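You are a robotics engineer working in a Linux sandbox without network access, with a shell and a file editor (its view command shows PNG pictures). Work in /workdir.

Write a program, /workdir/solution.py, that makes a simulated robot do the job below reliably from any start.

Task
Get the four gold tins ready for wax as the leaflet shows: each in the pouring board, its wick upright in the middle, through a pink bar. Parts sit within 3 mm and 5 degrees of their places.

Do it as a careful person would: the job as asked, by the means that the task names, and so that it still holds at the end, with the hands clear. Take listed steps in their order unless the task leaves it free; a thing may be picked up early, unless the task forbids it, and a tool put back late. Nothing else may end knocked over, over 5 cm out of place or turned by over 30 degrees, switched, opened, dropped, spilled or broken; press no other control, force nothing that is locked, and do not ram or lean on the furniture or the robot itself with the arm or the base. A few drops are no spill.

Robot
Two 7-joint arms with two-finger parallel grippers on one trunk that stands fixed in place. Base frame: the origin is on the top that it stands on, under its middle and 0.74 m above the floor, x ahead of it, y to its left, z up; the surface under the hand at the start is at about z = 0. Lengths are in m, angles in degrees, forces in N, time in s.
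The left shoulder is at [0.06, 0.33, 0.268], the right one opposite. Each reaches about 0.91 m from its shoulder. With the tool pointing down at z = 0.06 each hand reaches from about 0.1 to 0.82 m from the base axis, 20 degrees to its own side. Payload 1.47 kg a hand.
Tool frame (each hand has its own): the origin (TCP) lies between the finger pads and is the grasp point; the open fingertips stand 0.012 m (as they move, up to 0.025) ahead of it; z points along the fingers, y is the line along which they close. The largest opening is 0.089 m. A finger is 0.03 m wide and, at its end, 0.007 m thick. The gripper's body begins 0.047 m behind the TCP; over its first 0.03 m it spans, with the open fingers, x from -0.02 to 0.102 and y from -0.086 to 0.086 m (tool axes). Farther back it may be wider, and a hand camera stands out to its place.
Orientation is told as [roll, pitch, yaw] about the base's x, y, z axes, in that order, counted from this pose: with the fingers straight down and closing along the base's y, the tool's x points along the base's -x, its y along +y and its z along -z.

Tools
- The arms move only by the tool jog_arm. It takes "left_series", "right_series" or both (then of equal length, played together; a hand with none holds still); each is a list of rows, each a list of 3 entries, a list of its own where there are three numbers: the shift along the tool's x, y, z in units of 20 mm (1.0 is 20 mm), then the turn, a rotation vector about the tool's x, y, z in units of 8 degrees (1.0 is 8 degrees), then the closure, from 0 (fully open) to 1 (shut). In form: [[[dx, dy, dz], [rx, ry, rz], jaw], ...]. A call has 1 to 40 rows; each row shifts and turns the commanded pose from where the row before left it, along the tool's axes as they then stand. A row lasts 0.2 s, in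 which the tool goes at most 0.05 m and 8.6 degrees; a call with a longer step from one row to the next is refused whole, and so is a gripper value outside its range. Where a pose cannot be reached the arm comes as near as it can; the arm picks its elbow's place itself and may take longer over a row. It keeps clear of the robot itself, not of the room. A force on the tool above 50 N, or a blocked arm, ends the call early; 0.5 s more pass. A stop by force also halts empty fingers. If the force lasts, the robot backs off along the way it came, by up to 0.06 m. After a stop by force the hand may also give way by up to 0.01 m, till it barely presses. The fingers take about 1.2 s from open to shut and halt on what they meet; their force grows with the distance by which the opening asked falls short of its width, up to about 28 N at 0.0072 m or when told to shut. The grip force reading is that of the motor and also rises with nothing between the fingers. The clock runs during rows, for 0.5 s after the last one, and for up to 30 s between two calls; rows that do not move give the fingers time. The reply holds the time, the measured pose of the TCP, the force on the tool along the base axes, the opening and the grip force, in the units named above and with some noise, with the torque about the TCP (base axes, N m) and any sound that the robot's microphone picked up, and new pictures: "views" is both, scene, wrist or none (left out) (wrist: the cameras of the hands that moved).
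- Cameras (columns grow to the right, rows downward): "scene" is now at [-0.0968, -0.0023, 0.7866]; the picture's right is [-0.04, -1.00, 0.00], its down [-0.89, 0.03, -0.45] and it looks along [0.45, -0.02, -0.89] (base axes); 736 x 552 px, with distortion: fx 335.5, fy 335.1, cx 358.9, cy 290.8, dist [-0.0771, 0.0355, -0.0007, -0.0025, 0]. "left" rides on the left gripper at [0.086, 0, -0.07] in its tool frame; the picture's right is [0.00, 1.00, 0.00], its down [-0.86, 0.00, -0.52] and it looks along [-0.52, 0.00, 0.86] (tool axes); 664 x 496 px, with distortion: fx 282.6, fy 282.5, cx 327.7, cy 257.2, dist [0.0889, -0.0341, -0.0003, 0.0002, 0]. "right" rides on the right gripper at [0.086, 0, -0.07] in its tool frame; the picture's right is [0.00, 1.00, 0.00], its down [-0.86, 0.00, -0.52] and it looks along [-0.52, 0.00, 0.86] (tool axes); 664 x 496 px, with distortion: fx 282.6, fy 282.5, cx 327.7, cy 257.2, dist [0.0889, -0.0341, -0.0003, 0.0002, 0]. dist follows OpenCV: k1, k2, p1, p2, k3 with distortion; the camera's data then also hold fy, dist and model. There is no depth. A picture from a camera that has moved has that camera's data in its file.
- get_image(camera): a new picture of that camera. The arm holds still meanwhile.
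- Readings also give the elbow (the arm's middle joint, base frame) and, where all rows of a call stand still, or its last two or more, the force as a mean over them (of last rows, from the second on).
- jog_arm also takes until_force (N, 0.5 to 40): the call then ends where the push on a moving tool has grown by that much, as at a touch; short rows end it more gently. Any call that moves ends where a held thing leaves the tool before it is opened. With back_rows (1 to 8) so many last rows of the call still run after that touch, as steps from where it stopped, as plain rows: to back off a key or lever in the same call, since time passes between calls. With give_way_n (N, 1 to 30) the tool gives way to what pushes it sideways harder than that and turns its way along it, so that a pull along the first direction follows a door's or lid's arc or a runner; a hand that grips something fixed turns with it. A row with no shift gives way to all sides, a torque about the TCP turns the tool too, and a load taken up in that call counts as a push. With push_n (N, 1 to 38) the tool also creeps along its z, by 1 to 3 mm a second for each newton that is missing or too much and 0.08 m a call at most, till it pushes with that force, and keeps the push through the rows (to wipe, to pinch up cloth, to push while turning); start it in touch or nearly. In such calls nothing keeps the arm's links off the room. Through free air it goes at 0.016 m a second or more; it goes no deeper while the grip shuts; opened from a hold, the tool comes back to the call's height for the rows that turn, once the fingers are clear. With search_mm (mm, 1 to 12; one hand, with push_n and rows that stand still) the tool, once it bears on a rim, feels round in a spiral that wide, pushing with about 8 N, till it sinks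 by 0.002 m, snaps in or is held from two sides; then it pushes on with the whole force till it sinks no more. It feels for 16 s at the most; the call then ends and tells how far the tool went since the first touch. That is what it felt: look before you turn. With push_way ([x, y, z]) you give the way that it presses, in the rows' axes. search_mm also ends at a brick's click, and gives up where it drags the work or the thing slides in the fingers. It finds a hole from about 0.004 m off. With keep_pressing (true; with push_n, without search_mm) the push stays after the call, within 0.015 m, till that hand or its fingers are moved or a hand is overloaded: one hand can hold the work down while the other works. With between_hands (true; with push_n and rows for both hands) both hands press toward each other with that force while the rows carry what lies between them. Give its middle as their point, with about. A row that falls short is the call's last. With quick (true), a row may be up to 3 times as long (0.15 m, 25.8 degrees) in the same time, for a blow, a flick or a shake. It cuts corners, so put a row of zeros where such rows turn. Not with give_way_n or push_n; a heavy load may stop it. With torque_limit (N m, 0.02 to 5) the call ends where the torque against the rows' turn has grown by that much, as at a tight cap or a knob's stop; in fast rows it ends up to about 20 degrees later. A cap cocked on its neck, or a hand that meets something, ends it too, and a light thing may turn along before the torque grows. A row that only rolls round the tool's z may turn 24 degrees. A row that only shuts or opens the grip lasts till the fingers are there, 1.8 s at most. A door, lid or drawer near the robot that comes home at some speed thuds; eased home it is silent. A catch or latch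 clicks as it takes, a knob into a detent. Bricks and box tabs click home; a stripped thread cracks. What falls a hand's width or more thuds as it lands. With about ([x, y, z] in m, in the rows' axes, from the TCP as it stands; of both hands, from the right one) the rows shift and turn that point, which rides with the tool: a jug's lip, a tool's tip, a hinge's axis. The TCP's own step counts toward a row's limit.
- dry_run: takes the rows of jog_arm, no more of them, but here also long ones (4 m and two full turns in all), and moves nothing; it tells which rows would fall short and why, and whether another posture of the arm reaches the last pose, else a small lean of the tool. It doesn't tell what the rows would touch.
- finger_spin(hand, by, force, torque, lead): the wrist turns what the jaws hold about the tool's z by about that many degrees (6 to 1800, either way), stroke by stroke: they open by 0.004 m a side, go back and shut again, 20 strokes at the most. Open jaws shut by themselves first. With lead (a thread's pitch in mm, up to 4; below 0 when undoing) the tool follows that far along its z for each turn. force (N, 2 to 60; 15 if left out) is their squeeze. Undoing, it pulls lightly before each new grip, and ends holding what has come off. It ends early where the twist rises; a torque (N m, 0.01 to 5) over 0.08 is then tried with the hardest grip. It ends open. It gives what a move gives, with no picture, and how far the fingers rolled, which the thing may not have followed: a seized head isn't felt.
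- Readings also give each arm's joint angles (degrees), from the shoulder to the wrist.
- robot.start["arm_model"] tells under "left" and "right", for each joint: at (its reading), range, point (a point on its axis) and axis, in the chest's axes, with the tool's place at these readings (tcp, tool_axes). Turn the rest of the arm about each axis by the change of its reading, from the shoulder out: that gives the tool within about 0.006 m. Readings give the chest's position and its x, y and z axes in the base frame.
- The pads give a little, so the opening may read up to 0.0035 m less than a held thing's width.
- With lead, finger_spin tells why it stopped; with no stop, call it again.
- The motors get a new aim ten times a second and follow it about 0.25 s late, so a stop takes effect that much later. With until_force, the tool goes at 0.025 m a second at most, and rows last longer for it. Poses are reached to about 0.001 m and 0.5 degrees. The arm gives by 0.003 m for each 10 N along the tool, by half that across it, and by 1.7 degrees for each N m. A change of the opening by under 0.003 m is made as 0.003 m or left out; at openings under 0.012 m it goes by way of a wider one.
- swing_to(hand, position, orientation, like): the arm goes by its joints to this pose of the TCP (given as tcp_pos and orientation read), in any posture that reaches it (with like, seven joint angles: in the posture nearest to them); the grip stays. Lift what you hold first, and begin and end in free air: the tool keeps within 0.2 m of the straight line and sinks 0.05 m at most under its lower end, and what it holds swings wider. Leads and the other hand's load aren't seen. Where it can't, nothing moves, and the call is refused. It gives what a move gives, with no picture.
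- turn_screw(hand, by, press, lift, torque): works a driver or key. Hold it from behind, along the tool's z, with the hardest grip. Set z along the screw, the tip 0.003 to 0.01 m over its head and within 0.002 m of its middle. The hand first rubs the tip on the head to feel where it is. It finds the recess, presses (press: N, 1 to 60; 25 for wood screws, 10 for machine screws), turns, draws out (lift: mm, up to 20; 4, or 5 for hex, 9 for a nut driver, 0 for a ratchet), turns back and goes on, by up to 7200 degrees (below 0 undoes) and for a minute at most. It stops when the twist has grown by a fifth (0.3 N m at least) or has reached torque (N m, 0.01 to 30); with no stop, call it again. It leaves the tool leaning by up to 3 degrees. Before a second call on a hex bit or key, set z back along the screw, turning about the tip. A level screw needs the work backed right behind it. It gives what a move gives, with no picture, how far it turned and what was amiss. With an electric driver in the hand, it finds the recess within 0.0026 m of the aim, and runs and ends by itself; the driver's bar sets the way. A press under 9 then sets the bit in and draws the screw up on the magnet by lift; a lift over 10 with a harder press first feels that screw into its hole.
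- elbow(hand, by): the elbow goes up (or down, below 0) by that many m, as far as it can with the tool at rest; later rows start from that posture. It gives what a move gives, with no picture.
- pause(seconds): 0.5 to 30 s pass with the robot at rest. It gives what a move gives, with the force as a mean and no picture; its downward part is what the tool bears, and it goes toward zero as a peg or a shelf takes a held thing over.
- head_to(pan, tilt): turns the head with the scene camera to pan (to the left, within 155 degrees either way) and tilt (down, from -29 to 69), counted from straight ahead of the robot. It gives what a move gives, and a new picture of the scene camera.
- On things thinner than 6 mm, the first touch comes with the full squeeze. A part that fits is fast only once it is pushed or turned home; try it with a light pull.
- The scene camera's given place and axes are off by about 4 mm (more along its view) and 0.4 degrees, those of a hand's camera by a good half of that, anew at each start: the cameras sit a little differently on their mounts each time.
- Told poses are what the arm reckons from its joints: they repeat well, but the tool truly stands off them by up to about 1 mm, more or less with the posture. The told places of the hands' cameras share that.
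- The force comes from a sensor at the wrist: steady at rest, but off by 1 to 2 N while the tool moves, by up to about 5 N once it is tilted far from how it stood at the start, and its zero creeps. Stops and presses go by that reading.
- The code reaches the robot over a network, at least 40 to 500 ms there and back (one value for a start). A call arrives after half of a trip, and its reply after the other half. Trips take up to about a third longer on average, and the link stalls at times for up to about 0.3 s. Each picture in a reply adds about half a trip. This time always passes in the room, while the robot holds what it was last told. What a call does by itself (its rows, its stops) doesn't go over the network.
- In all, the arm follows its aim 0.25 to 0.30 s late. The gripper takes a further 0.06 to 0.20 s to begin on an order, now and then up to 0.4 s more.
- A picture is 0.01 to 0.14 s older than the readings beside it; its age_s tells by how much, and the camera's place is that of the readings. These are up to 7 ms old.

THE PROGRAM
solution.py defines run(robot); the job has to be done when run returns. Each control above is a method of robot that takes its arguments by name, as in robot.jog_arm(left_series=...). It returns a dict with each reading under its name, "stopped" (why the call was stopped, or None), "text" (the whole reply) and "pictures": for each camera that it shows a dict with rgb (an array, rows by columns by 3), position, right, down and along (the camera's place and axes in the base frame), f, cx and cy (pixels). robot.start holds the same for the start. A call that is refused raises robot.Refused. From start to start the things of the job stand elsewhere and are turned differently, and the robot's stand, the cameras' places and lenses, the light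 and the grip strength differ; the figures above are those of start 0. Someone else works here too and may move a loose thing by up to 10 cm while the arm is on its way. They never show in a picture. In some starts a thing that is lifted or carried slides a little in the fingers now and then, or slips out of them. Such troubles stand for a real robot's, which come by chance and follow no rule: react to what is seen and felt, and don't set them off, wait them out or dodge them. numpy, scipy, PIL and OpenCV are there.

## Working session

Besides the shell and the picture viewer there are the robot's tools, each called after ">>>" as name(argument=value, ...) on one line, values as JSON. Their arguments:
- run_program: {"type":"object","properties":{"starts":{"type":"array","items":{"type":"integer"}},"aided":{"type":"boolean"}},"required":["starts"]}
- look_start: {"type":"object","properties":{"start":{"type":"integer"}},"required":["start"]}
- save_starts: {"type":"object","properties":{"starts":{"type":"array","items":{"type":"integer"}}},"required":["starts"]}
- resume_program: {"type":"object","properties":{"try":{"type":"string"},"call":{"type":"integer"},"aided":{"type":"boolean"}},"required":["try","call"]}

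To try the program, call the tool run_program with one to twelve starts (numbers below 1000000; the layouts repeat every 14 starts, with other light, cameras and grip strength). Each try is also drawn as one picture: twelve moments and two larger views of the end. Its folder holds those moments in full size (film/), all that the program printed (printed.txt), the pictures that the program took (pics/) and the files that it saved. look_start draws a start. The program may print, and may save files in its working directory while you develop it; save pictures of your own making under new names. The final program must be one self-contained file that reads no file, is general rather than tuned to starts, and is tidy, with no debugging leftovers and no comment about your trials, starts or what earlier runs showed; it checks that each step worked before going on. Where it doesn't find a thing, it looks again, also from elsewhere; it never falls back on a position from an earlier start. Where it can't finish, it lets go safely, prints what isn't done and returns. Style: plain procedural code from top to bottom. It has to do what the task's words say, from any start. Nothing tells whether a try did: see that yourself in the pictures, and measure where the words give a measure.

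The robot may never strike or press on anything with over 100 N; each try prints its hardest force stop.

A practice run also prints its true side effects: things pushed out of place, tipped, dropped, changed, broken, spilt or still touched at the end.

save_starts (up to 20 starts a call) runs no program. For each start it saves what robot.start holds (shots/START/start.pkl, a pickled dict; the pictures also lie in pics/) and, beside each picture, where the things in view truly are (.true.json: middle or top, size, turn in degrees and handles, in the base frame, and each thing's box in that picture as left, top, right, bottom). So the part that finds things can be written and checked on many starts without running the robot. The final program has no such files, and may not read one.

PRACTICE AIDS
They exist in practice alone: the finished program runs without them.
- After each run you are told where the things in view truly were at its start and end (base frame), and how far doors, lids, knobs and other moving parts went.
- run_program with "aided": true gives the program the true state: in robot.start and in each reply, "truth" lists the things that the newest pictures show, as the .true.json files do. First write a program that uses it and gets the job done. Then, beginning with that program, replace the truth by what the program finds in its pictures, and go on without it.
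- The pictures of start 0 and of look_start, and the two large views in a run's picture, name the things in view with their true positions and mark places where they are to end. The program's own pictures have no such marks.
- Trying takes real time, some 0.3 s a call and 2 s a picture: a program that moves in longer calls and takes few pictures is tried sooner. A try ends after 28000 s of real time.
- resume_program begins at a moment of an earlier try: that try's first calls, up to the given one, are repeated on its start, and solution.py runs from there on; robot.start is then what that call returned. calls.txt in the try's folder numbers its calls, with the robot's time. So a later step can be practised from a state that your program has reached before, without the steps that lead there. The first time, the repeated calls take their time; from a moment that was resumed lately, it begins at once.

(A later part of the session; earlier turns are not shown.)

```bash
cd /workdir/dev; cat p2_vision.py p2b_find.py
```

```text
# ---------------------------------------------------------------- pictures

CAMERA_MOUNT = frame([0.086, 0, -0.07], Rotation.from_euler("YZ", [-31.2, 90], degrees=True).as_matrix())


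def view_of(camera, picture):
    """A picture with its camera's pose, its colour maps and the pixels that the hand hides."""
    rgb = cv2.GaussianBlur(picture["rgb"].astype(np.float32), (0, 0), 0.7)
    logs = np.log(cv2.GaussianBlur(rgb, (0, 0), 0.6) + 6)
    behind = np.log(cv2.medianBlur(rgb.astype(np.uint8), 25).astype(np.float32) + 6)
    light, warm, tone = np.log(rgb.mean(2) + 6), logs[..., 0] - logs[..., 2], logs @ np.float32([-1, 2, -1])
    view = {"dist": picture["dist"], "focus": np.array([picture["f"], picture["fy"]]),
            "middle": np.array([picture["cx"], picture["cy"]]), "hidden": np.zeros(light.shape, np.float32),
            "rgb": rgb, "colour": logs / 0.3, "dark": -light / 0.2, "warm": warm / 0.2, "cool": -warm / 0.2,
            "pale": (light - 0.5 * warm) / 0.2, "thin": np.linalg.norm(logs - behind, axis=2) / 0.25,
            "gold": np.clip((tone - 0.2) / 0.22, 0, 1), "pink": np.clip((-tone - 0.25) / 0.4, 0, 1)}
    if camera == "scene":
        axes = np.array([picture["right"], picture["down"], picture["along"]], float).T
        view["pose"] = frame(picture["position"], Rotation.from_matrix(axes).as_matrix())
        return view
    view["tool"], width = measured(camera), opening(camera)
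    view["pose"] = view["tool"] @ state["mount"][camera]
    boxes = [lattice(*(np.linspace(low, high, 4) for low, high in box.T)) for box in hand_boxes(width, width)[:4]]
    return masked(view, [(view["tool"], mirrored(boxes, 1))], 3)


def look(camera):
    return view_of(camera, state["robot"].get_image(camera=camera)["pictures"][camera])


def project(view, points):
    local = (points - view["pose"][:3, 3]) @ view["pose"][:3, :3]
    flat = local[..., :2] / np.maximum(local[..., 2:], 0.01)
    x, y = np.clip(flat[..., 0], -1.6, 1.6), np.clip(flat[..., 1], -1.6, 1.6)
    k1, k2, p1, p2, k3 = view["dist"]
    r2 = np.minimum(x * x + y * y, 2.4)
    bend = np.stack([2 * p1 * x * y + p2 * (r2 + 2 * x * x), p1 * (r2 + 2 * y * y) + 2 * p2 * x * y], -1)
    return (flat * (1 + r2 * (k1 + r2 * (k2 + r2 * k3)))[..., None] + bend) * view["focus"] + view["middle"]


def sight_lines(view, pixels):
    """The directions in which the camera sees these pixels."""
    lens = np.array([[view["focus"][0], 0, view["middle"][0]], [0, view["focus"][1], view["middle"][1]], [0, 0, 1]])
    flat = cv2.undistortPoints(pixels.reshape(-1, 1, 2).astype(float), lens, np.array(view["dist"], float))[:, 0]
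    return (np.c_[flat, np.ones(len(flat))] @ view["pose"][:3, :3].T).reshape(*pixels.shape[:-1], 3)


def sample(image, pixels, outside=0.0):
    spots = np.clip(pixels, -9, 2000).astype(np.float32)
    return np.concatenate([cv2.remap(image, spots[first:first + 30000], None, cv2.INTER_LINEAR, borderValue=outside)
                           for first in range(0, len(spots), 30000)])


def masked(view, bodies, margin):
    """The view with the pixels hidden that these (pose, convex solids) cover, and a margin round them."""
    image = view["hidden"].copy()
    for pose, solids in bodies:
        for solid in solids:
            points = place(pose, solid)
            if np.max((points - view["pose"][:3, 3]) @ view["pose"][:3, 2]) > 0.02:
                hull = cv2.convexHull(np.clip(project(view, points), -3000, 3000).round().astype(np.int32))
                cv2.fillConvexPoly(image, hull, 1.0)
                cv2.polylines(image, [hull], True, 1.0, 2 * margin)
    return {**view, "hidden": image}


def unmasked(view):
    return {**view, "hidden": 0 * view["hidden"]}


def behind_tins(view, points):
    """Which of these points the wall of a standing tin hides from the camera."""
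    camera, hidden = view["pose"][:3, 3], np.zeros(points.shape[:-1], bool)
    for tin in [thing["pose"] for thing in state["things"] if thing["kind"] == "tin" and thing["pose"][2, 2] > 0.9]:
        top = place(tin, UP * HEIGHT["tin"])
        near = points[..., :2] - top[:2]
        run = (camera - points)[..., :2] * np.clip((top[2] - points[..., 2:]) / (camera[2] - points[..., 2:] + 1e-9), 0, 1)
        share = np.clip(-(near * run).sum(-1) / ((run * run).sum(-1) + 1e-12), 0, 1)
        least, *ends = (np.linalg.norm(near + run * s, axis=-1) for s in (share[..., None], 0, 1))
        hidden |= (least < TIN_RADIUS - 0.0005) & (np.maximum(*ends) > TIN_RADIUS - 0.0025) & (points[..., 2] < top[2] - 0.008)
    return hidden


def outline(view, pose, solids):
    """Points (in the part's frame) on the outline of these convex solids, with their outward normals in the picture."""
    points, normals, hulls = [], [], []
    for solid in solids:
        pixels = project(view, place(pose, solid)).astype(np.float32)
        order = cv2.convexHull(pixels, returnPoints=False)[:, 0]
        closed = np.r_[order, order[0]]
        sides = np.diff(pixels[closed], axis=0)
        run = np.r_[0, np.cumsum(np.linalg.norm(sides, axis=1))]
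        count = int(np.clip(run[-1] / 3, 8, 120))
        stops = (np.arange(count) + 0.5) * run[-1] / count
        points.append(np.stack([np.interp(stops, run, column) for column in solid[closed].T], 1))
        normals.append(unit(sides[np.clip(np.searchsorted(run, stops) - 1, 0, len(sides) - 1)][:, ::-1] * [1, -1]))
        hulls.append(pixels[order])
    owner = np.repeat(np.arange(len(solids)), [len(part) for part in points])
    points, normals = np.vstack(points), np.vstack(normals)
    beyond = project(view, place(pose, points)) + normals
    keep = np.ones(len(points), bool)
    for index, hull in enumerate(hulls):
        sides, arms = np.roll(hull, -1, 0) - hull, beyond[:, None] - hull
        keep &= (owner == index) | (sides[:, 0] * arms[..., 1] < sides[:, 1] * arms[..., 0]).any(1)
    return points[keep], normals[keep]


def find_edges(view, pose, solids, feature, reach):
    """Look across the outline for where the feature falls off. Rows: point, normal, found pixel, strength, clear."""
    points, normals = outline(view, pose, solids)
    pixels = project(view, place(pose, points))
    steps = np.arange(-reach - 2, reach + 2.1, 0.5)
    across = pixels[:, None] + normals[:, None] * steps[:, None]
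    profile, colours = sample(view[feature], across), sample(view["rgb"], across)
    clear = sample(view["hidden"], across, 1.0) == 0
    clear = clear[:, :-8] & clear[:, 8:] & clear[:, 4:-4]
    if feature != "gold":
        clear &= ~behind_tins(view, place(pose, points))[:, None]
    fall = profile[:, :-8] - profile[:, 8:]
    fall = np.clip(np.linalg.norm(fall, axis=2) if fall.ndim == 3 else fall, 0, 1) * clear
    slope = np.linalg.norm(colours[:, 5:-3] - colours[:, 3:-5], axis=2)
    score = fall * np.sqrt(slope)
    best = np.clip(np.argmax(score * np.exp(-0.7 * (steps[4:-4] / reach) ** 2), 1), 1, score.shape[1] - 2)
    rows = np.arange(len(points))
    before, peak, after = (score[rows, best + k] for k in (-1, 0, 1))
    offset = steps[4:-4][best] + 0.5 * np.clip(0.5 * (after - before) / np.maximum(2 * peak - before - after, 1e-6), -1, 1)
    strength = np.clip(2 * fall[rows, best] - 0.4, 0, 1)
    return np.c_[points, normals, pixels + normals * offset[:, None], strength, clear[:, clear.shape[1] // 2]]


def edge_misses(view, pose, edges):
    return ((project(view, place(pose, edges[:, :3])) - edges[:, 5:7]) * edges[:, 3:5]).sum(1)


def adjust(arrange, count, shapes, reaches):
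    """Fit `count` numbers, each about 1 at most, so that the shapes meet their edges in the pictures.

    arrange(numbers) gives a (view, pose) for each picture. Returns the numbers and, for each
    shape, how many outline points there are, how many are in clear view and how many lie on an edge."""
    numbers = np.zeros(count)
    for reach in reaches:
        found = [[find_edges(view, pose, solids, feature, reach) for feature, solids in shapes]
                 for view, pose in arrange(numbers)]
        edges = [np.vstack(parts) for parts in found]
        strength = np.concatenate([rows[:, 7] for rows in edges])

        def misses(trial):
            return np.concatenate([edge_misses(view, pose, rows) for (view, pose), rows in zip(arrange(trial), edges)])

        miss = misses(numbers)
        slopes = np.stack([(misses(numbers + 0.01 * nudge) - miss) / 0.01 for nudge in np.eye(count)], 1)
        step = np.zeros(count)
        for width in (1.0, 0.5, 0.3, 0.2):
            weight = 0.3 * strength / (1 + ((miss + slopes @ step) / max(0.7, width * reach)) ** 2) ** 2
            weighted = slopes.T * weight
            step = -np.linalg.solve(weighted @ slopes + np.eye(count), weighted @ miss + numbers)
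        numbers = numbers + step
    tally = np.zeros((len(shapes), 3))
    for (view, pose), parts in zip(arrange(numbers), found):
        for index, rows in enumerate(parts):
            met = rows[:, 7] * np.exp(-0.5 * (edge_misses(view, pose, rows) / 1.0) ** 2)
            tally[index] += len(rows), rows[:, 8].sum(), (met * rows[:, 8]).sum()
    return numbers, tally


# ---------------------------------------------------------------- finding things in pictures

CELL = 0.002
TABLE = lattice(np.arange(280) * CELL + 0.06, np.arange(-0.68, 0.68, CELL), [0.0]).reshape(280, -1, 3)
COARSE, FINE = (12, 8, 5, 3, 2), (6, 4, 2, 2)


def calibrate(hand, view):
    """Find how the hand's camera sits on its mount, from the open fingers in its picture."""
    tool = view["tool"]
    fingers = masked(unmasked(view), [(tool, FINGER_LINKS)], 6)

    def mount(numbers):
        return nudged(CAMERA_MOUNT, CAMERA_MOUNT[:3, 3], numbers * [0.003, 0.003, 0.003, 0.25, 0.25, 0.25])

    numbers, tally = adjust(lambda numbers: [({**fingers, "pose": tool @ mount(numbers)}, tool)],
                            6, [("dark", FINGERS)], (20, 14) + COARSE)
    state["mount"][hand] = mount(numbers)
    view["pose"] = tool @ state["mount"][hand]
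    return tally[0, 2] > 0.7 * tally[0, 1]


def fit(views, shapes, pose, pivot, play, reaches, axes=np.eye(3)):
    """Shift and turn a thing, by about `play` (m, degrees) along and about these axes, onto its edges in the pictures."""

    def moved(numbers):
        change = numbers * play
        return nudged(pose, pivot, np.r_[axes @ change[:3], axes @ change[3:]])

    numbers, tally = adjust(lambda numbers: [(view, moved(numbers)) for view in views], 6, shapes, reaches)
    total, clear, met = tally.sum(0)
    return {"pose": moved(numbers), "seen": clear / total, "match": met / max(clear, 1), "strain": np.abs(numbers).max(),
            "matches": tally[:, 2] / np.maximum(tally[:, 1], 1)}


def shapes_of(kind, pose, views):
    """The outlines that show a part, each with the colour map that falls off across it."""
    if kind == "bar":
        return [("pink", SOLIDS["bar"])]
    if kind == "wick":
        return [("thin", [STEM]), ("colour", [TAB])]
    mouth = place(pose, UP * HEIGHT["tin"])
    facing = min(unit(view["pose"][:3, 3] - mouth) @ pose[:3, 2] for view in views) > 0.25
    return [("dark", [MOUTH])] * int(facing) + [("gold", SOLIDS["tin"])] * int(not facing or pose[2, 2] < 0.7)


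def fit_part(views, kind, pose, reaches=COARSE, play=None):
    if play is None:
        standing = kind == "wick" and pose[2, 2] > 0.99
        play = [0.008, 0.008, 0.0015, 1.5, 1.5, 1] if standing else [0.008, 0.008, 0.004, 6, 6, 15]
    found = fit(views, shapes_of(kind, pose, views), pose, middle_of(kind, pose), play, reaches)
    needed = 0.45 if kind == "wick" or (kind == "tin" and pose[2, 2] < 0.7) else 0.62
    return {**found, "kind": kind, "good": found["seen"] > 0.4 and found["match"] > needed and found["strain"] < 4}


def bodies_of(things, kinds=KINDS, but=None):
    return [(thing["pose"], SOLIDS[thing["kind"]]) for thing in things if thing["kind"] in kinds and thing is not but]


def from_above(views, key, points):
    """A map of the table: the least of the pictures' values at these points, and where the points show at all."""
    values = np.full(points.shape[:2], np.inf, np.float32)
    for view in views:
        pixels = project(view, points)
        clear = sample(view["hidden"], pixels, 1.0) == 0
        values = np.where(clear, np.minimum(values, sample(view[key], pixels)), values)
    clear = np.isfinite(values) & (room_gap(points) > 0) & (body_gap(points) > -0.005)
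    return np.where(clear, values, 0), clear


def oblong_scores(plan, half_length, half_width, border, yaws):
    """For each yaw and each cell of a map: its mean inside an oblong there, less its mean on a border round it."""
    size = int(np.hypot(half_length + border, half_width + border) / CELL)
    cells = lattice(np.arange(-size, size + 1), np.arange(-size, size + 1), [0]).reshape(2 * size + 1, -1, 3) * CELL
    scores = []
    for yaw in yaws:
        out = (np.abs(cells @ spin(yaw))[..., :2] - [half_length, half_width]).max(-1)
        inside, around = out <= 0, (out > 0.002) & (out <= border)
        scores.append(cv2.filter2D(plan, -1, inside / inside.sum() - around / around.sum(), borderType=cv2.BORDER_CONSTANT))
    return np.array(scores)


def find_slab(view, name, side=0):
    """The pose of the board, warmer in colour than the table, or of a cooler mat on that side (1 left, -1 right), or None."""
    length, width, height = SLABS[name]
    feature, yaws = ("warm", range(-42, 48, 6)) if name == "board" else ("cool", range(-90, 90, 9))
    plan, clear = from_above([view], feature, TABLE + UP * height)
    clear &= TABLE[..., 1] * side >= 0
    best = 0.8, None
    for level in np.linspace(*np.percentile(plan[clear], [35, 97]), 7)[1:-1] if clear.any() else []:
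        scores = oblong_scores(np.clip(3 * (plan - level), -1, 1) * clear, length, width, 0.016, yaws)
        turned, row, column = np.unravel_index(scores.argmax(), scores.shape)
        if scores.max() > best[0]:
            best = scores.max(), frame(TABLE[row, column], spin(yaws[turned]))
    if best[1] is None:
        return None
    found = fit([view], [(feature, SOLIDS[name])], best[1], best[1][:3, 3], [0.01, 0.01, 0, 0, 0, 5], COARSE)
    return found["pose"] if found["match"] > 0.3 else None


def find_leaflet(view):
    """The pose of the leaflet's foot, which the hands have to keep off, or None."""
    along, up = np.linspace(-1, 1, 24) * LEAFLET_HALF, np.linspace(0.01, 0.25, 12)
    edge = np.vstack([lattice([0], along, [0.002]), *([LEAFLET_SLOPE, 0, 1] * up[:, None] + [0, y, 0] for y in along[[0, -1]])])
    inward = np.vstack([np.tile([0.45, 0, 0.89], (24, 1)), np.tile([0, 1, 0], (12, 1)), np.tile([0, -1, 0], (12, 1))]) * 0.005
    feet = lattice(np.arange(0.36, 0.62, 0.004), np.arange(-0.30, 0.20, 0.005), [0])
    scores = []
    for yaw in range(-12, 13, 2):
        inner, outer = (sample(view["pale"], project(view, feet[:, None] + (edge + s * inward) @ spin(yaw).T)) for s in (1, -1))
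        score = np.clip(inner - outer, -0.5, 1).mean(1)
        scores.append((score.max(), yaw, *feet[score.argmax()]))
    score, yaw, *foot = max(scores)
    return frame(foot, spin(yaw)) if score > 0.3 else None


def overlaps(part, things):
    """Whether one of these things already is about where this part is."""
    room = {"tin": 0.04, "wick": 0.015, "bar": 0.011}[part["kind"]]
    middle = middle_of(part["kind"], part["pose"])
    return any(np.linalg.norm(middle_of(thing["kind"], thing["pose"]) - middle) < room
               for thing in things if thing["kind"] == part["kind"])


def tin_guesses(spot):
    levels = [spot[2]] + [SEATED_Z["tin"]] * int(spot[2] > SEATED_Z["tin"])
    turns = [turn([np.pi, 0, 0])] + [spin(yaw) @ turn([np.pi / 2, 0, 0]) for yaw in range(0, 360, 30)]
    return [[frame(np.r_[spot[:2], z]) for z in levels], [resting("tin", axes, spot) for axes in turns]]


def bar_guesses(spot, yaw):
    return [[resting("bar", spin(yaw) @ turn([np.radians(roll), 0, 0]), spot) for roll in (0, 90, 180, -90)]]


def find_coloured(views, kind, known):
    """Tins or bars in these pictures other than the known things."""
    base = TABLE + UP * ground(TABLE)[..., None]
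    level, colour = (0.030, "gold") if kind == "tin" else (0.010, "pink")
    size, yaws = ((0.020, 0.020, 0.014), [0]) if kind == "tin" else ((0.034, 0.006, 0.012), range(0, 180, 10))
    found, untried = [], np.ones(TABLE.shape[:2], bool)
    for _ in range(8):
        rest = [masked(view, bodies_of(known + found, [kind]), 2) for view in views]
        plan = from_above(rest, colour, base + UP * level)[0]
        scores = (oblong_scores(plan, *size, yaws) + cv2.blur(plan, (5, 5))) * untried
        if scores.max() < 1.0:
            break
        turned, row, column = np.unravel_index(scores.argmax(), scores.shape)
        spot = base[row, column]
        untried &= np.linalg.norm(base - spot, axis=2) > 0.025
        for group in tin_guesses(spot) if kind == "tin" else bar_guesses(spot, yaws[turned]):
            fits = [fit_part(rest, kind, pose) for pose in group]
            fits = [part for part in fits if part["good"] and not overlaps(part, known + found)]
            if fits:
                found.append(max(fits, key=lambda part: part["match"] - 0.01 * part["strain"]))
                break
    return found


def stem_scores(views, feet, axes):
    """How well a pale streak shows along each of these stems, and ends with it, in all the pictures."""
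    lengths = np.r_[np.linspace(0.010, 0.070, 13), 0.078, 0.084, -0.012, -0.018]
    points, scores = feet[:, None] + axes[:, None] * lengths[:, None], []
    for view in views:
        pixels = project(view, points)
        run = pixels[:, 12] - pixels[:, 0]
        half = STEM_RADIUS * view["focus"][0] / np.linalg.norm(points - view["pose"][:3, 3], axis=2, keepdims=True) + 2
        across = unit(run[:, ::-1] * [1, -1])[:, None] * half
        pale, cool = (np.array([sample(view[key], pixels + side * across) for side in (0, 1, -1)]) for key in ("pale", "cool"))
        streak = np.max([pale[0] - pale[1:].max(0), 0.7 * (cool[0] - cool[1:].max(0)),
                         (pale[1:].min(0) - pale[0]) * (axes[:, 2:] > 0.99)], 0)
        clear = (sample(view["hidden"], pixels, 1.0) == 0) & ~behind_tins(view, points)
        streak, shown = np.sqrt(np.clip(streak, 0, 1)) * clear, clear[:, :13].mean(1)
        score = streak[:, :13].mean(1) / np.maximum(shown, 0.6) - 0.3 * streak[:, 13:15].mean(1) - 0.2 * streak[:, 15:].mean(1)
        scores.append(np.where((shown > 0.3) & (np.linalg.norm(run, axis=1) > 8), np.maximum(score, 0.02), 0.3))
    return np.prod(scores, 0) ** (1 / len(views))


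def streaks(view):
    """The lines of sight to both ends of the pale streaks in a picture."""
    disc = cv2.getStructuringElement(cv2.MORPH_ELLIPSE, (9, 9))
    pale, cool = (cv2.morphologyEx(view[key], cv2.MORPH_TOPHAT, disc) for key in ("pale", "cool"))
    marks = (np.maximum(pale, 0.7 * cool) > 0.5) & (view["hidden"] == 0)
    lines = cv2.HoughLinesP(marks.astype(np.uint8), 1, np.pi / 180, 14, minLineLength=16, maxLineGap=3)
    ends = sight_lines(view, np.zeros((1, 2, 2)) if lines is None else lines.reshape(-1, 2, 2))
    spots = view["pose"][:3, 3] + ends[:, 0] * (view["pose"][2, 3] - 0.03) / np.maximum(-ends[:, 0, 2:], 0.01)
    return ends[(room_gap(spots) > -0.03) & (np.linalg.norm(spots - view["pose"][:3, 3], axis=1) < 0.45)]


def leaning_guesses(first, second):
    """Feet and axes of stems at any slant, where a streak in one picture meets a streak in the other."""
    rays, others = streaks(first), streaks(second)
    normals = np.cross(others[:, 0], others[:, 1])
    ranges = normals @ (second["pose"] - first["pose"])[:3, 3] / (rays @ normals.T + 1e-12)
    ends = (first["pose"][:3, 3] + ranges[..., None] * rays[:, :, None]).swapaxes(1, 2).reshape(-1, 2, 3)
    ends = ends[(np.abs(ends[..., 2] - 0.045) < 0.055).all(1) & (np.linalg.norm(ends[:, 0] - ends[:, 1], axis=1) < 0.08)]
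    axes = np.repeat(unit(np.vstack([ends[:, 0] - ends[:, 1], ends[:, 1] - ends[:, 0]])), 21, 0)
    feet = np.repeat(np.tile(ends.mean(1), (2, 1)), 21, 0) - axes * np.tile(np.linspace(0.005, 0.065, 21), 2 * len(ends))[:, None]
    raised = feet[:, 2] - TAB_RADIUS * np.hypot(axes[:, 0], axes[:, 1]) - ground(feet)
    rests = (raised > -0.004 - 0.006 * (ground(feet) > SEATED_Z["tin"])) & (raised < 0.005) & (axes[:, 2] > -0.45)
    return feet[rests], axes[rests]


def find_wicks(views, known):
    """Wicks in two pictures other than the known things, the likeliest first."""
    views = [masked(view, bodies_of(known, ["wick", "bar"]) + [(state["leaflet"], [SHEET])], 3) for view in views]
    base = TABLE + UP * ground(TABLE)[..., None]
    thin = np.max([from_above(views, "thin", base + UP * level)[0] for level in (0.0, 0.02, 0.05)], 0)
    spots = base[(thin > 0.3) & (np.linalg.norm(base - views[0]["pose"][:3, 3], axis=2) < 0.45)]
    guesses = [(spots, spots * 0 + UP), leaning_guesses(*views), leaning_guesses(*views[::-1])]
    feet, axes = (np.vstack([np.eye(3)[2:], *column]) for column in zip(*guesses))
    scores, found = stem_scores(views, feet, axes), []
    for _ in range(20):
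        best = scores.argmax()
        if scores[best] < 0.25:
            break
        part = fit_part(views, "wick", frame(feet[best], turn(lean_to(axes[best]))), (4, 3, 2, 2))
        part["score"] = stem_scores(views, part["pose"][None, :3, 3], part["pose"][None, :3, 2])[0]
        part["worth"] = part["score"] * part["matches"].mean()
        scores[(np.linalg.norm(feet - feet[best], axis=1) < 0.008) & (axes @ axes[best] > 0.96)] = 0
        found += [part] * int(part["good"])
    kept = []
    for part in sorted(found, key=lambda part: -part["worth"]):
        kept += [part] * int(not overlaps(part, known + kept))
    return kept
```

```bash
cd /workdir/dev; cat p3_plan.py
```

```text
# ---------------------------------------------------------------- planning grips and ways

HOVER, OVER = 0.05, 0.058
LEANS = (0, 10, -10, 20, -20, 30, -30, 38, -38, 45, -45, 52, -52, 60, -60)


def hand_shape(narrow, wide, spacing=0.05):
    """The boxes round the hand, points on its fingers, and points on all the rest of it."""
    boxes = hand_boxes(narrow, wide)
    fills = [lattice(*(np.linspace(low, high, int((high - low) / spacing) + 2) for low, high in box.T)) for box in boxes]
    return boxes, np.vstack(mirrored(fills[:1], 1)), np.vstack(mirrored(fills[1:], 1))


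def obstacles(spot, but=None, reach=0.25):
    """Points on the known things round this spot."""
    cloud = np.vstack([np.zeros((0, 3))] + [place(thing["pose"], CLOUD[thing["kind"]])
                                             for thing in state["things"] if thing is not but])
    return cloud[np.linalg.norm(cloud[:, :2] - spot[:2], axis=1) < reach]


def cloud_gap(pose, boxes, cloud):
    """The least distance, up to 0.05, between the hand at this pose and a cloud of points."""
    local = (cloud - pose[:3, 3]) @ pose[:3, :3]
    local[:, 1] = np.abs(local[:, 1])
    local = local[(local[:, 1] < 0.11) & (local[:, 2] < 0.06)]
    outside = np.maximum(np.maximum(boxes[:, None, 0] - local, local - boxes[:, None, 1]), 0)
    return float(np.sqrt((outside ** 2).sum(-1).min(initial=0.05 ** 2)))


def pose_cost(hand, pose, shape, cloud):
    """How awkward this tool pose is; infinite where the arm can't take it or the hand would touch something."""
    tilt = tilt_of(-pose[:3, 2])
    if tilt > 62:
        return np.inf
    reach, twist = wrist_reach(hand, pose), tool_angles(hand, pose)[2]
    if not (0.145 < reach < 0.67 and 18 < twist < 342):
        return np.inf
    fingers, body = place(pose, shape[1]), place(pose, shape[2])
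    points = np.vstack([fingers, body])
    room, own, low = room_gap(points).min(), body_gap(points).min(), (body[:, 2] - ground(body, 0.012)).min()
    if room < 0.008 or own < 0 or low < 0.004 or (fingers[:, 2] - ground(fingers, 0.002)).min() < 0.0009:
        return np.inf
    gap = cloud_gap(pose, shape[0], cloud)
    if gap < 0.001:
        return np.inf
    return (2 * np.hypot(1, tilt / 10) - 2 + 12 * max(0, 1 - gap / 0.008) ** 2 + max(0, 1 - gap / 0.03)
            + 4 * max(0, 1 - room / 0.04) ** 2 + 8 * max(0, 1 - own / 0.04) ** 2 + 2 * max(0, 1 - low / 0.02)
            + (max(0, 0.185 - reach, reach - 0.62) / 0.018) ** 2 + (max(0, abs(twist - 180) - 125) / 25) ** 2)


def pinches(kind, pose):
    """Ways to pinch a part: closing axis, width, opening, aim point, reach past it, where the pads bear, and a cost."""
    if kind == "bar":
        middle = UP * HEIGHT["bar"] / 2
        end = lattice([0], np.linspace(-BAR_SIDE, BAR_SIDE, 5), np.linspace(0.001, HEIGHT["bar"] - 0.001, 5))
        boss = lattice([0], [0], np.linspace(FOOT_HEIGHT, HEIGHT["bar"], 10))
        return ([(axis, 2 * BAR_HALF, OPEN, middle, 0.004, end, 0) for axis in ring(1, 0, 4)[::2]]
                + [(axis, 2 * BOSS_RADIUS, 0.032, middle, 0.0, boss, 2) for axis in ring(1, 0, 4)[1::2]])
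    standing = abs(pose[2, 2]) > 0.5
    axes = ring(1, 0, 24) if abs(pose[2, 2]) > 0.94 else unit(np.cross([UP, -UP], pose[2, :3]))
    if kind == "tin":
        width, openings, past, span = 2 * TIN_RADIUS, (0.078, 0.066), 0.014, 0.009
        heights = [0.021 if not standing else 0.033 if pose[2, 2] > 0 else 0.009]
    else:
        width, openings, past, span = 2 * STEM_RADIUS, (0.022, 0.013), 0.011, 0.011
        heights = [0.062] if standing else [0.026, 0.040, 0.056]
    return [(axis, width, wide, UP * z, past, lattice([0], [0], z + np.linspace(-span, span, 12)), 3 * rank)
            for axis in axes for z in heights for rank, wide in enumerate(openings)]


def sunk_by(tool, width, wide):
    """How far the tool has to rise for its fingertips to stay just clear of the ground."""
    corners = place(tool, lattice([-0.015, 0.015], np.array([-wide - 0.018, -width, width, wide + 0.018]) / 2, [fingertip(width)]))
    return max(0, (ground(corners, 0.002) + 0.0014 - corners[:, 2]).max())


def grips(kind, pose, leans):
    """Tool poses round a part that lies at this pose. Near the ground, leaning fingers take it with their low corner."""
    found = []
    for axis, width, wide, point, past, bearing, cost in pinches(kind, pose):
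        closing, tip = pose[:3, :3] @ axis, fingertip(width)
        for lean in leans * int(abs(closing[2]) < 0.5):
            along = turn(closing * np.radians(lean)) @ unit(closing * closing[2] - UP)
            across = np.cross(closing, along)
            middle = frame(place(pose, point) + along * (past - tip), np.c_[across, closing, along])
            for aside in (0.011, 0.0) if lean and sunk_by(middle, width, wide) > 0.002 else (0.0,):
                tool = shifted(middle, np.r_[aside * across[2] * unit(across[:2]), 0])
                tool[2, 3] += sunk_by(tool, width, wide)
                pads = place(np.linalg.inv(tool) @ pose, bearing)
                share = np.mean((np.abs(pads[:, 0]) < 0.015) & (pads[:, 2] < tip))
                if share >= 0.28:
                    found.append({"tool": tool, "width": width, "wide": wide, "axis": axis, "lean": lean,
                                  "cost": cost + 4 * (1 - share), "held": np.linalg.inv(tool) @ pose})
    return found


def usable_grips(hand, kind, pose, cloud, leans=LEANS):
    """The grips that this hand can take, the best first."""
    found, shapes = grips(kind, pose, leans), {}
    for grip in found:
        size = grip["width"], grip["wide"]
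        shapes[size] = shapes.get(size) or hand_shape(*size)
        grip["cost"] += pose_cost(hand, grip["tool"], shapes[size], cloud)
    return sorted((grip for grip in found if np.isfinite(grip["cost"])), key=lambda grip: grip["cost"])


def seat(kind, station):
    """Where a part belongs: a tin in the middle of its pocket, a wick or a bar in the middle of that pocket's tin."""
    pose = state["slabs"]["board"] @ frame([*POCKETS[station], SEATED_Z[kind]], spin(90))
    tin = seated_at("tin", station)
    if kind != "tin" and tin is not None:
        pose[:2, 3] = place(tin["pose"], UP * HEIGHT["tin"])[:2]
    return pose


def seated_at(kind, station):
    return next((thing for thing in state["things"] if thing["kind"] == kind and thing["station"] == station), None)


def seat_goals(kind, station):
    return [seat(kind, station) @ frame(axes=spin(yaw)) for yaw in range(0, 360, 180 if kind == "bar" else 15)]


def free_spot(hand, part):
    """A level place with room round it, near this part, to stand it on."""
    side = np.sign(SHOULDER[hand][1])
    spots = lattice(np.arange(0.24, 0.37, 0.02), side * np.arange(-0.05, 0.56, 0.02), [0.0])
    under = ground(spots[:, None] + np.vstack([ring(0.05, 0, 12), ring(0.0, 0, 1)]))
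    spots[:, 2] = under[:, -1]
    cloud = np.vstack([obstacles(part["pose"][:3, 3], part, np.inf), place(state["slabs"]["board"], SOLIDS["board"][0])])
    room = np.minimum(cdist(spots[:, :2], cloud[:, :2]).min(1), room_gap(spots))
    cost = (np.linalg.norm(spots - part["pose"][:3, 3], axis=1) + 6 * np.maximum(0, 0.11 - room) + 2 * np.abs(spots[:, 0] - 0.30)
            + (np.ptp(under, axis=1) > 0) + (spots[:, 2] > 0.01) + 0.1 * (spots[:, 2] == 0))
    return spots[cost.argmin()]


def rest_goals(hand, kind, grip, spot, cloud):
    """Poses in which to set a part down for a better grip, each with a cost: upright, or else on its side."""
    goals = [(frame(spot, spin(yaw)), 0.0) for yaw in range(0, 360, 15)]
    if grip["held"][2, 2] > -0.45 and not (kind == "bar" and abs(grip["axis"][1]) > 0.5):
        up = np.cross(grip["axis"], UP)
        up *= -np.sign((grip["held"][:3, :3] @ up)[2])
        goals = []
        for yaw in range(0, 360, 30):
            goal = resting(kind, spin(yaw - heading(turn(-lean_to(up))[:, 2])) @ turn(-lean_to(up)), spot)
            if yaw not in state["regrips"]:
                after = usable_grips(hand, kind, goal, cloud, (52, -52))
                state["regrips"][yaw] = min((other["cost"] for other in after if other["held"][2, 2] < 0), default=np.inf)
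            goals.append((goal, 30 + state["regrips"][yaw]))
    fall = sunk_by(goals[0][0] @ np.linalg.inv(grip["held"]), grip["width"], release_opening(grip))
    return [(shifted(goal, UP * fall), cost + fall / 0.001 if fall < 0.012 else np.inf) for goal, cost in goals]


def release_opening(grip):
    return min(OPEN, grip["width"] + 0.011)


def best_goal(hand, grip, goals, cloud):
    """Of these goals and their costs, the one to which the part, held like this, is brought with the least trouble."""
    shape, back = hand_shape(grip["width"], release_opening(grip)), np.linalg.inv(grip["held"])
    twist = tool_angles(hand, grip["tool"])[2]
    costs = [extra + pose_cost(hand, goal @ back, shape, cloud) + abs(tool_angles(hand, goal @ back)[2] - twist) / 200
             for goal, extra in goals]
    return min(costs), goals[int(np.argmin(costs))][0]


def plans(hand, part, station):
    """Grips on this part with where each brings it, the best first: to its seat, or with no station to a free spot."""
    kind, pose = part["kind"], part["pose"]
    picks = usable_grips(hand, kind, pose, obstacles(pose[:3, 3], part))
    for grip in picks:
        grip["cost"] += angle_between(grip["tool"], state["aim"][hand]) / 120
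    picks.sort(key=lambda grip: grip["cost"])
    picks = [grip for lean in LEANS for grip in [grip for grip in picks if grip["lean"] == lean][:3]]
    spot = free_spot(hand, part) if station is None else seat(kind, station)[:3, 3]
    cloud, state["regrips"] = obstacles(spot, part), {}
    for grip in picks:
        goals = rest_goals(hand, kind, grip, spot, cloud) if station is None else [(goal, 0) for goal in seat_goals(kind, station)]
        cost, goal = best_goal(hand, grip, goals, cloud)
        grip.update({"cost": grip["cost"] + cost, "put cost": cost, "goal": goal, "station": station, "hand": hand, "kind": kind})
    return sorted((grip for grip in picks if np.isfinite(grip["cost"])), key=lambda grip: grip["cost"])


def way(hand, start, goal, grip=None, but=None):
    """Poses from start to goal: up, across and down, over what stands between and off the leaflet and the robot."""
    width = OPEN if grip is None else grip["width"]
    points = np.vstack(hand_shape(width, width, 0.025)[1:])
    if grip is not None:
        points = np.vstack([points, place(grip["held"], CLOUD[grip["kind"]])])
    across = [start] + route(hand, start, goal)
    heights = []
    for index, pose in enumerate(across):
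        pose = across[index] = shifted(pose, UP * max(0, TRAVEL_Z - pose[2, 3]) * (grip is None))
        for _ in range(50 if 0 < index < len(across) - 1 else 0):
            if room_gap(place(pose, points)).min() < 0.02:
                pose[0, 3] -= 0.004
            elif wrist_reach(hand, pose) < 0.17 or body_gap(place(pose, points)).min() < 0.02:
                pose[:2, 3] += 0.004 * unit(pose[:2, 3] - SHOULDER[hand][:2])
            else:
                break
        placed, cloud = place(pose, points), obstacles(pose[:3, 3], but)
        tops = np.where(cdist(placed[:, :2], cloud[:, :2]) < 0.02, cloud[:, 2], 0).max(1, initial=0)
        needed = pose[2, 3] + (np.maximum(tops, ground(placed, 0.02)) + 0.018 - placed[:, 2]).max()
        heights.append(max(needed, pose[2, 3]) if grip is None or index in (0, len(across) - 1) else needed)
    heights = maximum_filter1d(heights, 3)
    heights = np.minimum(np.maximum.accumulate(heights), np.maximum.accumulate(heights[::-1])[::-1])
    poses = [start]
    for pose in [shifted(pose, UP * (height - pose[2, 3])) for pose, height in zip(across, heights)] + [goal]:
        if not np.allclose(poses[-1], pose, atol=1e-4):
            poses += line(poses[-1], pose, 0.04 if grip is None else 0.02)
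    return poses[1:] or [goal]


def travel(hand, goal, grip=None):
    return follow(hand, way(hand, state["aim"][hand], goal, grip))


def view_poses(hand, spot, yaw, reach, slant):
    """Tool poses, the best first, from which the camera sees this spot from so far off and at about this yaw and slant."""
    shape, cloud, found = hand_shape(OPEN, OPEN), obstacles(spot), []
    for turned in (0, 20, -20, 40, -40, 65, -65, 90, -90):
        for more in (0, -8, 10, 20):
            angle = np.radians(slant + more)
            tool = tool_at(0, 0, 0, yaw + turned, spin(yaw + turned) @ [0, -max(0, angle - np.radians(28)), 0])
            camera = spot + reach * spin(yaw + turned) @ [-np.sin(angle), 0, np.cos(angle)]
            tool[:3, 3] = camera - place(tool, CAMERA_MOUNT[:3, 3])
            tool[2, 3] = max(tool[2, 3], 0.13)
            found.append((pose_cost(hand, tool, shape, cloud) + abs(turned) / 15 + abs(more) / 4, tool))
    return [tool for cost, tool in sorted(found, key=lambda pair: pair[0]) if np.isfinite(cost)]
```

```bash
cd /workdir/dev; cat p4_task.py
```

```text
# ---------------------------------------------------------------- looking round

PARK = {"left": tool_at(0.25, 0.70, 0.30, 150), "right": tool_at(0.25, -0.70, 0.30, 60)}
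SIDES = {"left": (90, 200, 280), "right": (270, 160, 80)}
MATS = {"left": "tin mat", "right": "wick mat"}


def use(hand):
    """Work with this hand from now on, with the other one out of the way."""
    state["hand"] = hand
    for other in HANDS:
        if other != hand and distance(state["aim"][other], PARK[other]) > 0.03:
            travel(other, PARK[other])


def watch(spot, yaw, reach=0.23, slant=18, grip=None):
    """A picture of this spot by the working hand's camera, or None where it can't get to see it."""
    hand = state["hand"]
    for tool in view_poses(hand, spot, yaw, reach, slant)[:8]:
        poses = way(hand, state["aim"][hand], tool, grip)
        if reachable(hand, poses):
            state["jaw"][hand] *= grip is not None
            follow(hand, poses)
            if grip is None and opening(hand) < OPEN - 0.001:
                set_jaw(hand, OPEN)
            return look(hand)
    return None


def hand_yaw():
    return sum(tool_angles(state["hand"], state["aim"][state["hand"]])[1:])


def move_board(pose):
    """Take the board to be at this pose, with all that is seated in it."""
    change = pose @ np.linalg.inv(state["slabs"]["board"])
    for thing in state["things"]:
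        if thing["station"] is not None:
            thing["pose"] = change @ thing["pose"]
    state["slabs"]["board"] = pose


def track_board(view):
    """Correct the board's pose by its edges, its pockets and its tins. False if it isn't about where it was."""
    board = state["slabs"]["board"]
    tins = [seated_at("tin", station) for station in range(4)]
    rims = [rim if tin is None else place(np.linalg.inv(board) @ tin["pose"], MOUTH) for rim, tin in zip(POCKET_RIMS, tins)]
    level = frame(board[:3, 3] * [1, 1, 0], spin(heading(board[:3, 0])))
    found = fit([masked(view, bodies_of(state["things"], ["bar"]), 1)], [("dark", rims), ("warm", SOLIDS["board"])],
                level, level[:3, 3], [0.005, 0.005, 0.001, 0.2, 0.2, 2], COARSE)
    good = found["matches"][0] > 0.45 and found["strain"] < 4
    if good:
        move_board(found["pose"])
    return good


def find_board(grip=None):
    """Look for the board from high up, round where it was. False if it isn't found."""
    for yaw in SIDES[state["hand"]]:
        before = state["slabs"]["board"]
        view = watch(before[:3, 3], yaw, 0.36, 15, grip)
        pose = None if view is None else find_slab(view, "board")
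        if pose is not None:
            move_board(pose @ frame(axes=spin(90 * round((heading(before[:3, 0]) - heading(pose[:3, 0])) / 90))))
            if track_board(view):
                return True
            move_board(before)
    return False


def things_of(kind):
    return [thing for thing in state["things"] if thing["kind"] == kind]


def forget(part):
    state["things"] = [thing for thing in state["things"] if thing is not part]


def refit(views, part, **options):
    others = bodies_of(state["things"], [part["kind"]], part)
    return fit_part([masked(view, others, 2) for view in views], part["kind"], part["pose"], **options)


def take_stock(views, spot):
    """Strike the loose things off the list that have gone from round this spot, and add those that are new."""
    for thing in list(state["things"]):
        if thing["station"] is None and np.linalg.norm(thing["pose"][:3, 3] - spot) < 0.15:
            found = refit(views, thing)
            if found["seen"] > 0.7 and found["match"] < 0.3:
                forget(thing)
    for kind in ("tin", "bar", "wick"):
        missing = 4 - len(things_of(kind))
        if missing > 0:
            found = find_wicks(views, state["things"]) if kind == "wick" else find_coloured(views, kind, state["things"])
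            state["things"] += [{"kind": kind, "pose": part["pose"], "station": None} for part in found[:missing]]


def look_over(spot, kinds, reach):
    """Look at a spot from several sides, till no thing of these kinds is missing. False if some still are."""
    use("left" if spot[1] > 0.1 else "right" if spot[1] < -0.2 else state["hand"])
    hand, views = state["hand"], []
    for yaw in SIDES[hand]:
        view = watch(spot, yaw, reach, 22)
        if view is None:
            continue
        views.append(view)
        mat = None if MATS[hand] in state["slabs"] else find_slab(view, MATS[hand], np.sign(SHOULDER[hand][1]))
        if mat is not None:
            state["slabs"][MATS[hand]] = mat
        if len(views) > 1:
            take_stock(views[-2:], spot)
            if all(len(things_of(kind)) == 4 for kind in kinds):
                return True
    return False


def search(kind, near):
    """Look for what is missing of this kind: round this spot first, then all over the table."""
    areas = lattice([0.22, 0.38], np.arange(-0.5, 0.51, 0.2), [0.0])
    for spot in [near * [1, 1, 0]] + sorted(areas, key=lambda area: np.linalg.norm(area - near)):
        if look_over(spot, [kind], 0.27):
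            return True
    return False


def survey():
    """Find the leaflet, the board and the parts. False if there is no board to work on."""
    for hand in HANDS:
        start = state["aim"][hand]
        back = frame([min(start[0, 3], 0.32), start[1, 3], 0.30], start[:3, :3])
        follow(hand, line(start, back) + route(hand, back, PARK[hand]))
    view = look("scene")
    for pan, tilt in ((0, 55), (-15, 62), (15, 62), (0, 68)):
        state["leaflet"] = find_leaflet(view)
        board = None if state["leaflet"] is None else find_slab(view, "board")
        if board is not None:
            break
        view = view_of("scene", state["robot"].head_to(pan=pan, tilt=tilt)["pictures"]["scene"])
    else:
        return False
    state["slabs"]["board"] = board
    for hand, kinds in (("right", ["wick", "bar"]), ("left", ["tin"])):
        use(hand)
        for yaw in SIDES[hand]:
            view = watch(state["slabs"]["board"][:3, 3], yaw)
            if view is not None and calibrate(hand, view):
                break
        if (view is None or not track_board(view)) and not find_board():
            return False
        if distance(state["slabs"]["board"], board) < 0.018:
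            state["leaflet"] = shifted(state["leaflet"], (state["slabs"]["board"] - board)[:3, 3] * [1, 1, 0])
            board = state["slabs"]["board"]
        look_over(np.array([0.31, SHOULDER[hand][1], 0.0]), kinds, 0.34)
    return True


# ---------------------------------------------------------------- checking

def in_place(kind, pose, station):
    off = np.linalg.inv(seat(kind, station)) @ pose
    aside = np.linalg.norm(place(off, UP * HEIGHT[kind] * (kind == "tin"))[:2])
    twist = abs(wrapped(heading(off[:3, 0]), 180)) * (kind == "bar")
    return aside < 0.0025 and abs(off[2, 3]) < 0.003 and tilt_of(off[:3, 2]) < 4 and twist < 3.5


def inspect(part, station):
    """Look whether a part is in its seat, from a second side if it doesn't seem so. It is struck off if it isn't seen."""
    views, yaw = [], hand_yaw()
    part["station"], found = None, {"good": False}
    for turned in (0, 90 if (yaw - tool_angles(state["hand"], state["aim"][state["hand"]])[1]) < 180 else -90):
        view = watch(seat(part["kind"], station)[:3, 3], yaw + turned, 0.21 if part["kind"] != "bar" else 0.18)
        if view is not None and (track_board(view) or find_board()):
            views.append(view)
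            found = refit(views, part, play=[0.005, 0.005, 0.003, 4, 4, 6])
            if found["good"] and in_place(part["kind"], found["pose"], station):
                part["station"] = station
                break
    if found["good"]:
        part["pose"] = found["pose"]
    else:
        forget(part)


def review():
    """Look once more at all that has been put in, and closely at what doesn't seem right."""
    view = watch(state["slabs"]["board"][:3, 3] + UP * 0.03, hand_yaw(), 0.24, 15)
    if view is None or not track_board(view):
        find_board()
    for station in range(4):
        parts = [part for part in (seated_at(kind, station) for kind in KINDS) if part is not None]
        for part in parts[-1:]:
            found = {"good": False} if view is None else refit([view], part, reaches=FINE)
            if not (found["good"] and in_place(part["kind"], found["pose"], station)):
                inspect(part, station)


# ---------------------------------------------------------------- taking and putting

SLACK = {"tin": 0.007, "wick": 0.007, "bar": 0.004}


def holding(grip):
    return abs(opening(grip["hand"]) - grip["width"]) < min(0.0045, 0.7 * grip["width"])


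def put_pose(grip):
    return grip["goal"] @ np.linalg.inv(grip["held"])


def over_pose(grip):
    return shifted(put_pose(grip), UP * (0.02 if grip["station"] is None else OVER))


def workable(hand, part, station, limit=np.inf):
    """The best plan for this part that the arm can carry out, or None."""
    for grip in [grip for grip in plans(hand, part, station) if grip["put cost"] < limit][:6]:
        use(hand)
        hover, over = shifted(grip["tool"], UP * HOVER), over_pose(grip)
        if reachable(hand, way(hand, state["aim"][hand], hover) + [grip["tool"]],
                     way(hand, grip["tool"], over, grip, part) + [put_pose(grip)]):
            return grip
    return None


def take(part, grip):
    """Go to a part, look at it again and pinch it. Returns the grip that holds it, or None."""
    hand = grip["hand"]
    for _ in range(4):
        state["jaw"][hand] = 1 - grip["wide"] / OPEN
        hover = shifted(grip["tool"], UP * HOVER)
        if travel(hand, hover):
            return None
        found = refit([look(hand)], part)
        if not found["good"]:
            forget(part)
            return None
        part["pose"] = found["pose"]
        grip = workable(hand, part, grip["station"])
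        if grip is None:
            return None
        if distance(hover, shifted(grip["tool"], UP * HOVER)) < 0.015 and angle_between(hover, grip["tool"]) < 20:
            break
    else:
        return None
    state["jaw"][hand] = 1 - grip["wide"] / OPEN
    hover = shifted(grip["tool"], UP * HOVER)
    slide(hand, hover)
    slide(hand, grip["tool"], 0.005, until_force=5)
    found = refit([unmasked(look(hand))], part, reaches=FINE)
    stayed = np.linalg.norm(middle_of(part["kind"], found["pose"]) - middle_of(part["kind"], part["pose"])) < 0.004
    if found["good"] and stayed and distance(measured(hand), grip["tool"]) < 0.004:
        grip["held"] = np.linalg.inv(state["aim"][hand]) @ part["pose"]
        set_jaw(hand, max(0, grip["width"] - 0.008))
        if holding(grip):
            forget(part)
            return grip
        set_jaw(hand, grip["wide"])
    slide(hand, hover)
    return None


def check_hold(view, grip):
    """See how the part sits in the fingers now. Returns the view with the part hidden."""
    tool, kind = view["tool"], grip["kind"]
    pose = tool @ grip["held"]
    found = fit([unmasked(view)], shapes_of(kind, pose, [view]), pose, place(tool, UP * (fingertip(grip["width"]) - 0.011)),
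                [0.002, 0.0007, 0.003, 1, 4, 3], COARSE, tool[:3, :3])
    if found["match"] > 0.4:
        pose, grip["held"] = found["pose"], np.linalg.inv(tool) @ found["pose"]
    return masked(view, [(pose, SOLIDS[kind])], 3)


def aim_again(grip):
    """Look at the part in the hand and at the board, and correct the goal. False if the board is gone."""
    view = check_hold(look(grip["hand"]), grip)
    if grip["station"] is None:
        return True
    if not (track_board(view) or find_board(grip)):
        return False
    goals = [(goal, angle_between(goal, grip["goal"]) / 10) for goal in seat_goals(grip["kind"], grip["station"])]
    grip["goal"] = best_goal(grip["hand"], grip, goals, obstacles(goals[0][0][:3, 3]))[1]
    return True


def bring(grip):
    """Carry the part over its goal and lower it till it rests there. False if it didn't get there."""
    hand, misses = grip["hand"], 0
    for _ in range(7):
        stopped = travel(hand, over_pose(grip), grip)
        if not holding(grip) or "left the tool" in (stopped or "") or not aim_again(grip):
            return False
        if distance(state["aim"][hand], over_pose(grip)) > 0.008 or angle_between(state["aim"][hand], over_pose(grip)) > 8:
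            continue
        slide(hand, over_pose(grip))
        stopped = slide(hand, shifted(put_pose(grip), -UP * 0.003), 0.005, until_force=3)
        misses += 1
        if not holding(grip) or "left the tool" in (stopped or ""):
            return False
        if measured(hand)[2, 3] - put_pose(grip)[2, 3] < SLACK[grip["kind"]] or misses == 3:
            return True
        slide(hand, over_pose(grip))
    return False


def let_go(grip, arrived):
    """Open the fingers, with the part set down first if it still hangs in them, and rise clear of it."""
    hand = grip["hand"]
    if not arrived:
        state["reply"] = state["robot"].pause(seconds=1.0)
    if not arrived and holding(grip):
        lowest = place(state["aim"][hand] @ grip["held"], CLOUD[grip["kind"]])[:, 2].min()
        slide(hand, shifted(state["aim"][hand], -UP * (lowest + 0.003)), 0.005, until_force=3)
    set_jaw(hand, release_opening(grip))
    slide(hand, shifted(state["aim"][hand], UP * OVER))


def move_part(part, grip):
    """Take a part to its goal, see where it is in the end, and search for it if it isn't there."""
    kind, last_seen = part["kind"], part["pose"][:3, 3]
    grip = take(part, grip)
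    if grip is not None:
        state["grip"] = grip
        arrived = bring(grip)
        last_seen = (measured(grip["hand"]) @ grip["held"])[:3, 3]
        let_go(grip, arrived)
        state["grip"] = None
        if arrived:
            part["pose"] = grip["goal"]
            state["things"].append(part)
            if grip["station"] is not None:
                inspect(part, grip["station"])
    if len(things_of(kind)) < 4:
        search(kind, last_seen)


# ---------------------------------------------------------------- the job

def empty_stations(kind):
    return [station for station in range(4) if seated_at(kind, station) is None]


def on_board(part):
    return ground(place(part["pose"], CLOUD[part["kind"]])).max() > SEATED_Z["tin"]


def open_stations(part):
    """The empty seats for this part that no loose thing lies in the way of, those beyond the others first."""
    loose = [thing for thing in state["things"] if thing["station"] is None and thing is not part]
    cloud = np.vstack([np.zeros((0, 3))] + [place(thing["pose"], CLOUD[thing["kind"]]) for thing in loose])
    spots = {station: seat(part["kind"], station)[:3, 3] for station in empty_stations(part["kind"])}
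    away = {station: np.linalg.norm((spot - part["pose"][:3, 3]) * [0.3, 1, 0]) for station, spot in spots.items()}
    free = [station for station, spot in spots.items() if not (np.linalg.norm((cloud - spot)[:, :2], axis=1) < 0.03).any()]
    return sorted(free, key=lambda station: away[station] if on_board(part) else -away[station] - 0.5 * spots[station][0])


def next_move(kind):
    """A part to move and a plan for it: what lies loose on the board comes first, then the nearest part of this kind."""
    board = state["slabs"]["board"]
    parts = [thing for thing in state["things"] if thing["station"] is None and (thing["kind"] == kind or on_board(thing))]
    parts.sort(key=lambda part: -1 - middle_of(part["kind"], part["pose"])[2] if on_board(part) else distance(part["pose"], board))
    for part in parts:
        y = part["pose"][1, 3]
        hands = ("left", "right") if y > 0.1 or (y > -0.2 and part["kind"] == "tin") else ("right", "left")
        stations = open_stations(part) if part["kind"] == kind else []
        for hand in hands:
            for station, limit in [(station, 14) for station in stations] + [(None, np.inf)]:
                grip = workable(hand, part, station, limit)
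                if grip is not None:
                    return part, grip
    return None


def work():
    """Put in the tins, then the wicks, then the bars, looking over the board after each of these steps."""
    reviewed, setbacks = KINDS[0], 0
    for _ in range(50):
        kind = next((kind for kind in KINDS if empty_stations(kind)), None)
        if kind != reviewed:
            review()
            reviewed = kind
            continue
        if kind is None:
            return
        move = next_move(kind)
        if move is not None:
            move_part(*move)
            continue
        setbacks += 1
        if setbacks > 2:
            return
        state["things"] = [thing for thing in state["things"] if thing["station"] is not None or thing["kind"] != kind]
        search(kind, state["slabs"]["board"][:3, 3])


def run(robot):
    state.update(robot=robot, reply=robot.start, slabs={}, things=[], leaflet=None, grip=None, hand="right",
                 jaw={hand: 0.0 for hand in HANDS}, mount={hand: CAMERA_MOUNT for hand in HANDS})
    state["aim"] = {hand: measured(hand) for hand in HANDS}
    try:
        if survey():
            work()
        else:
            print("The leaflet or the pouring board was not found.")
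    except robot.Refused as refusal:
        print("The robot refused a move:", refusal)
        if state["grip"] is not None:
            let_go(state["grip"], False)
    if state["leaflet"] is not None:
        use(None)
    for kind in KINDS:
        if empty_stations(kind):
            print(f"Not done: {len(empty_stations(kind))} of the 4 {kind}s are not in place.")
```

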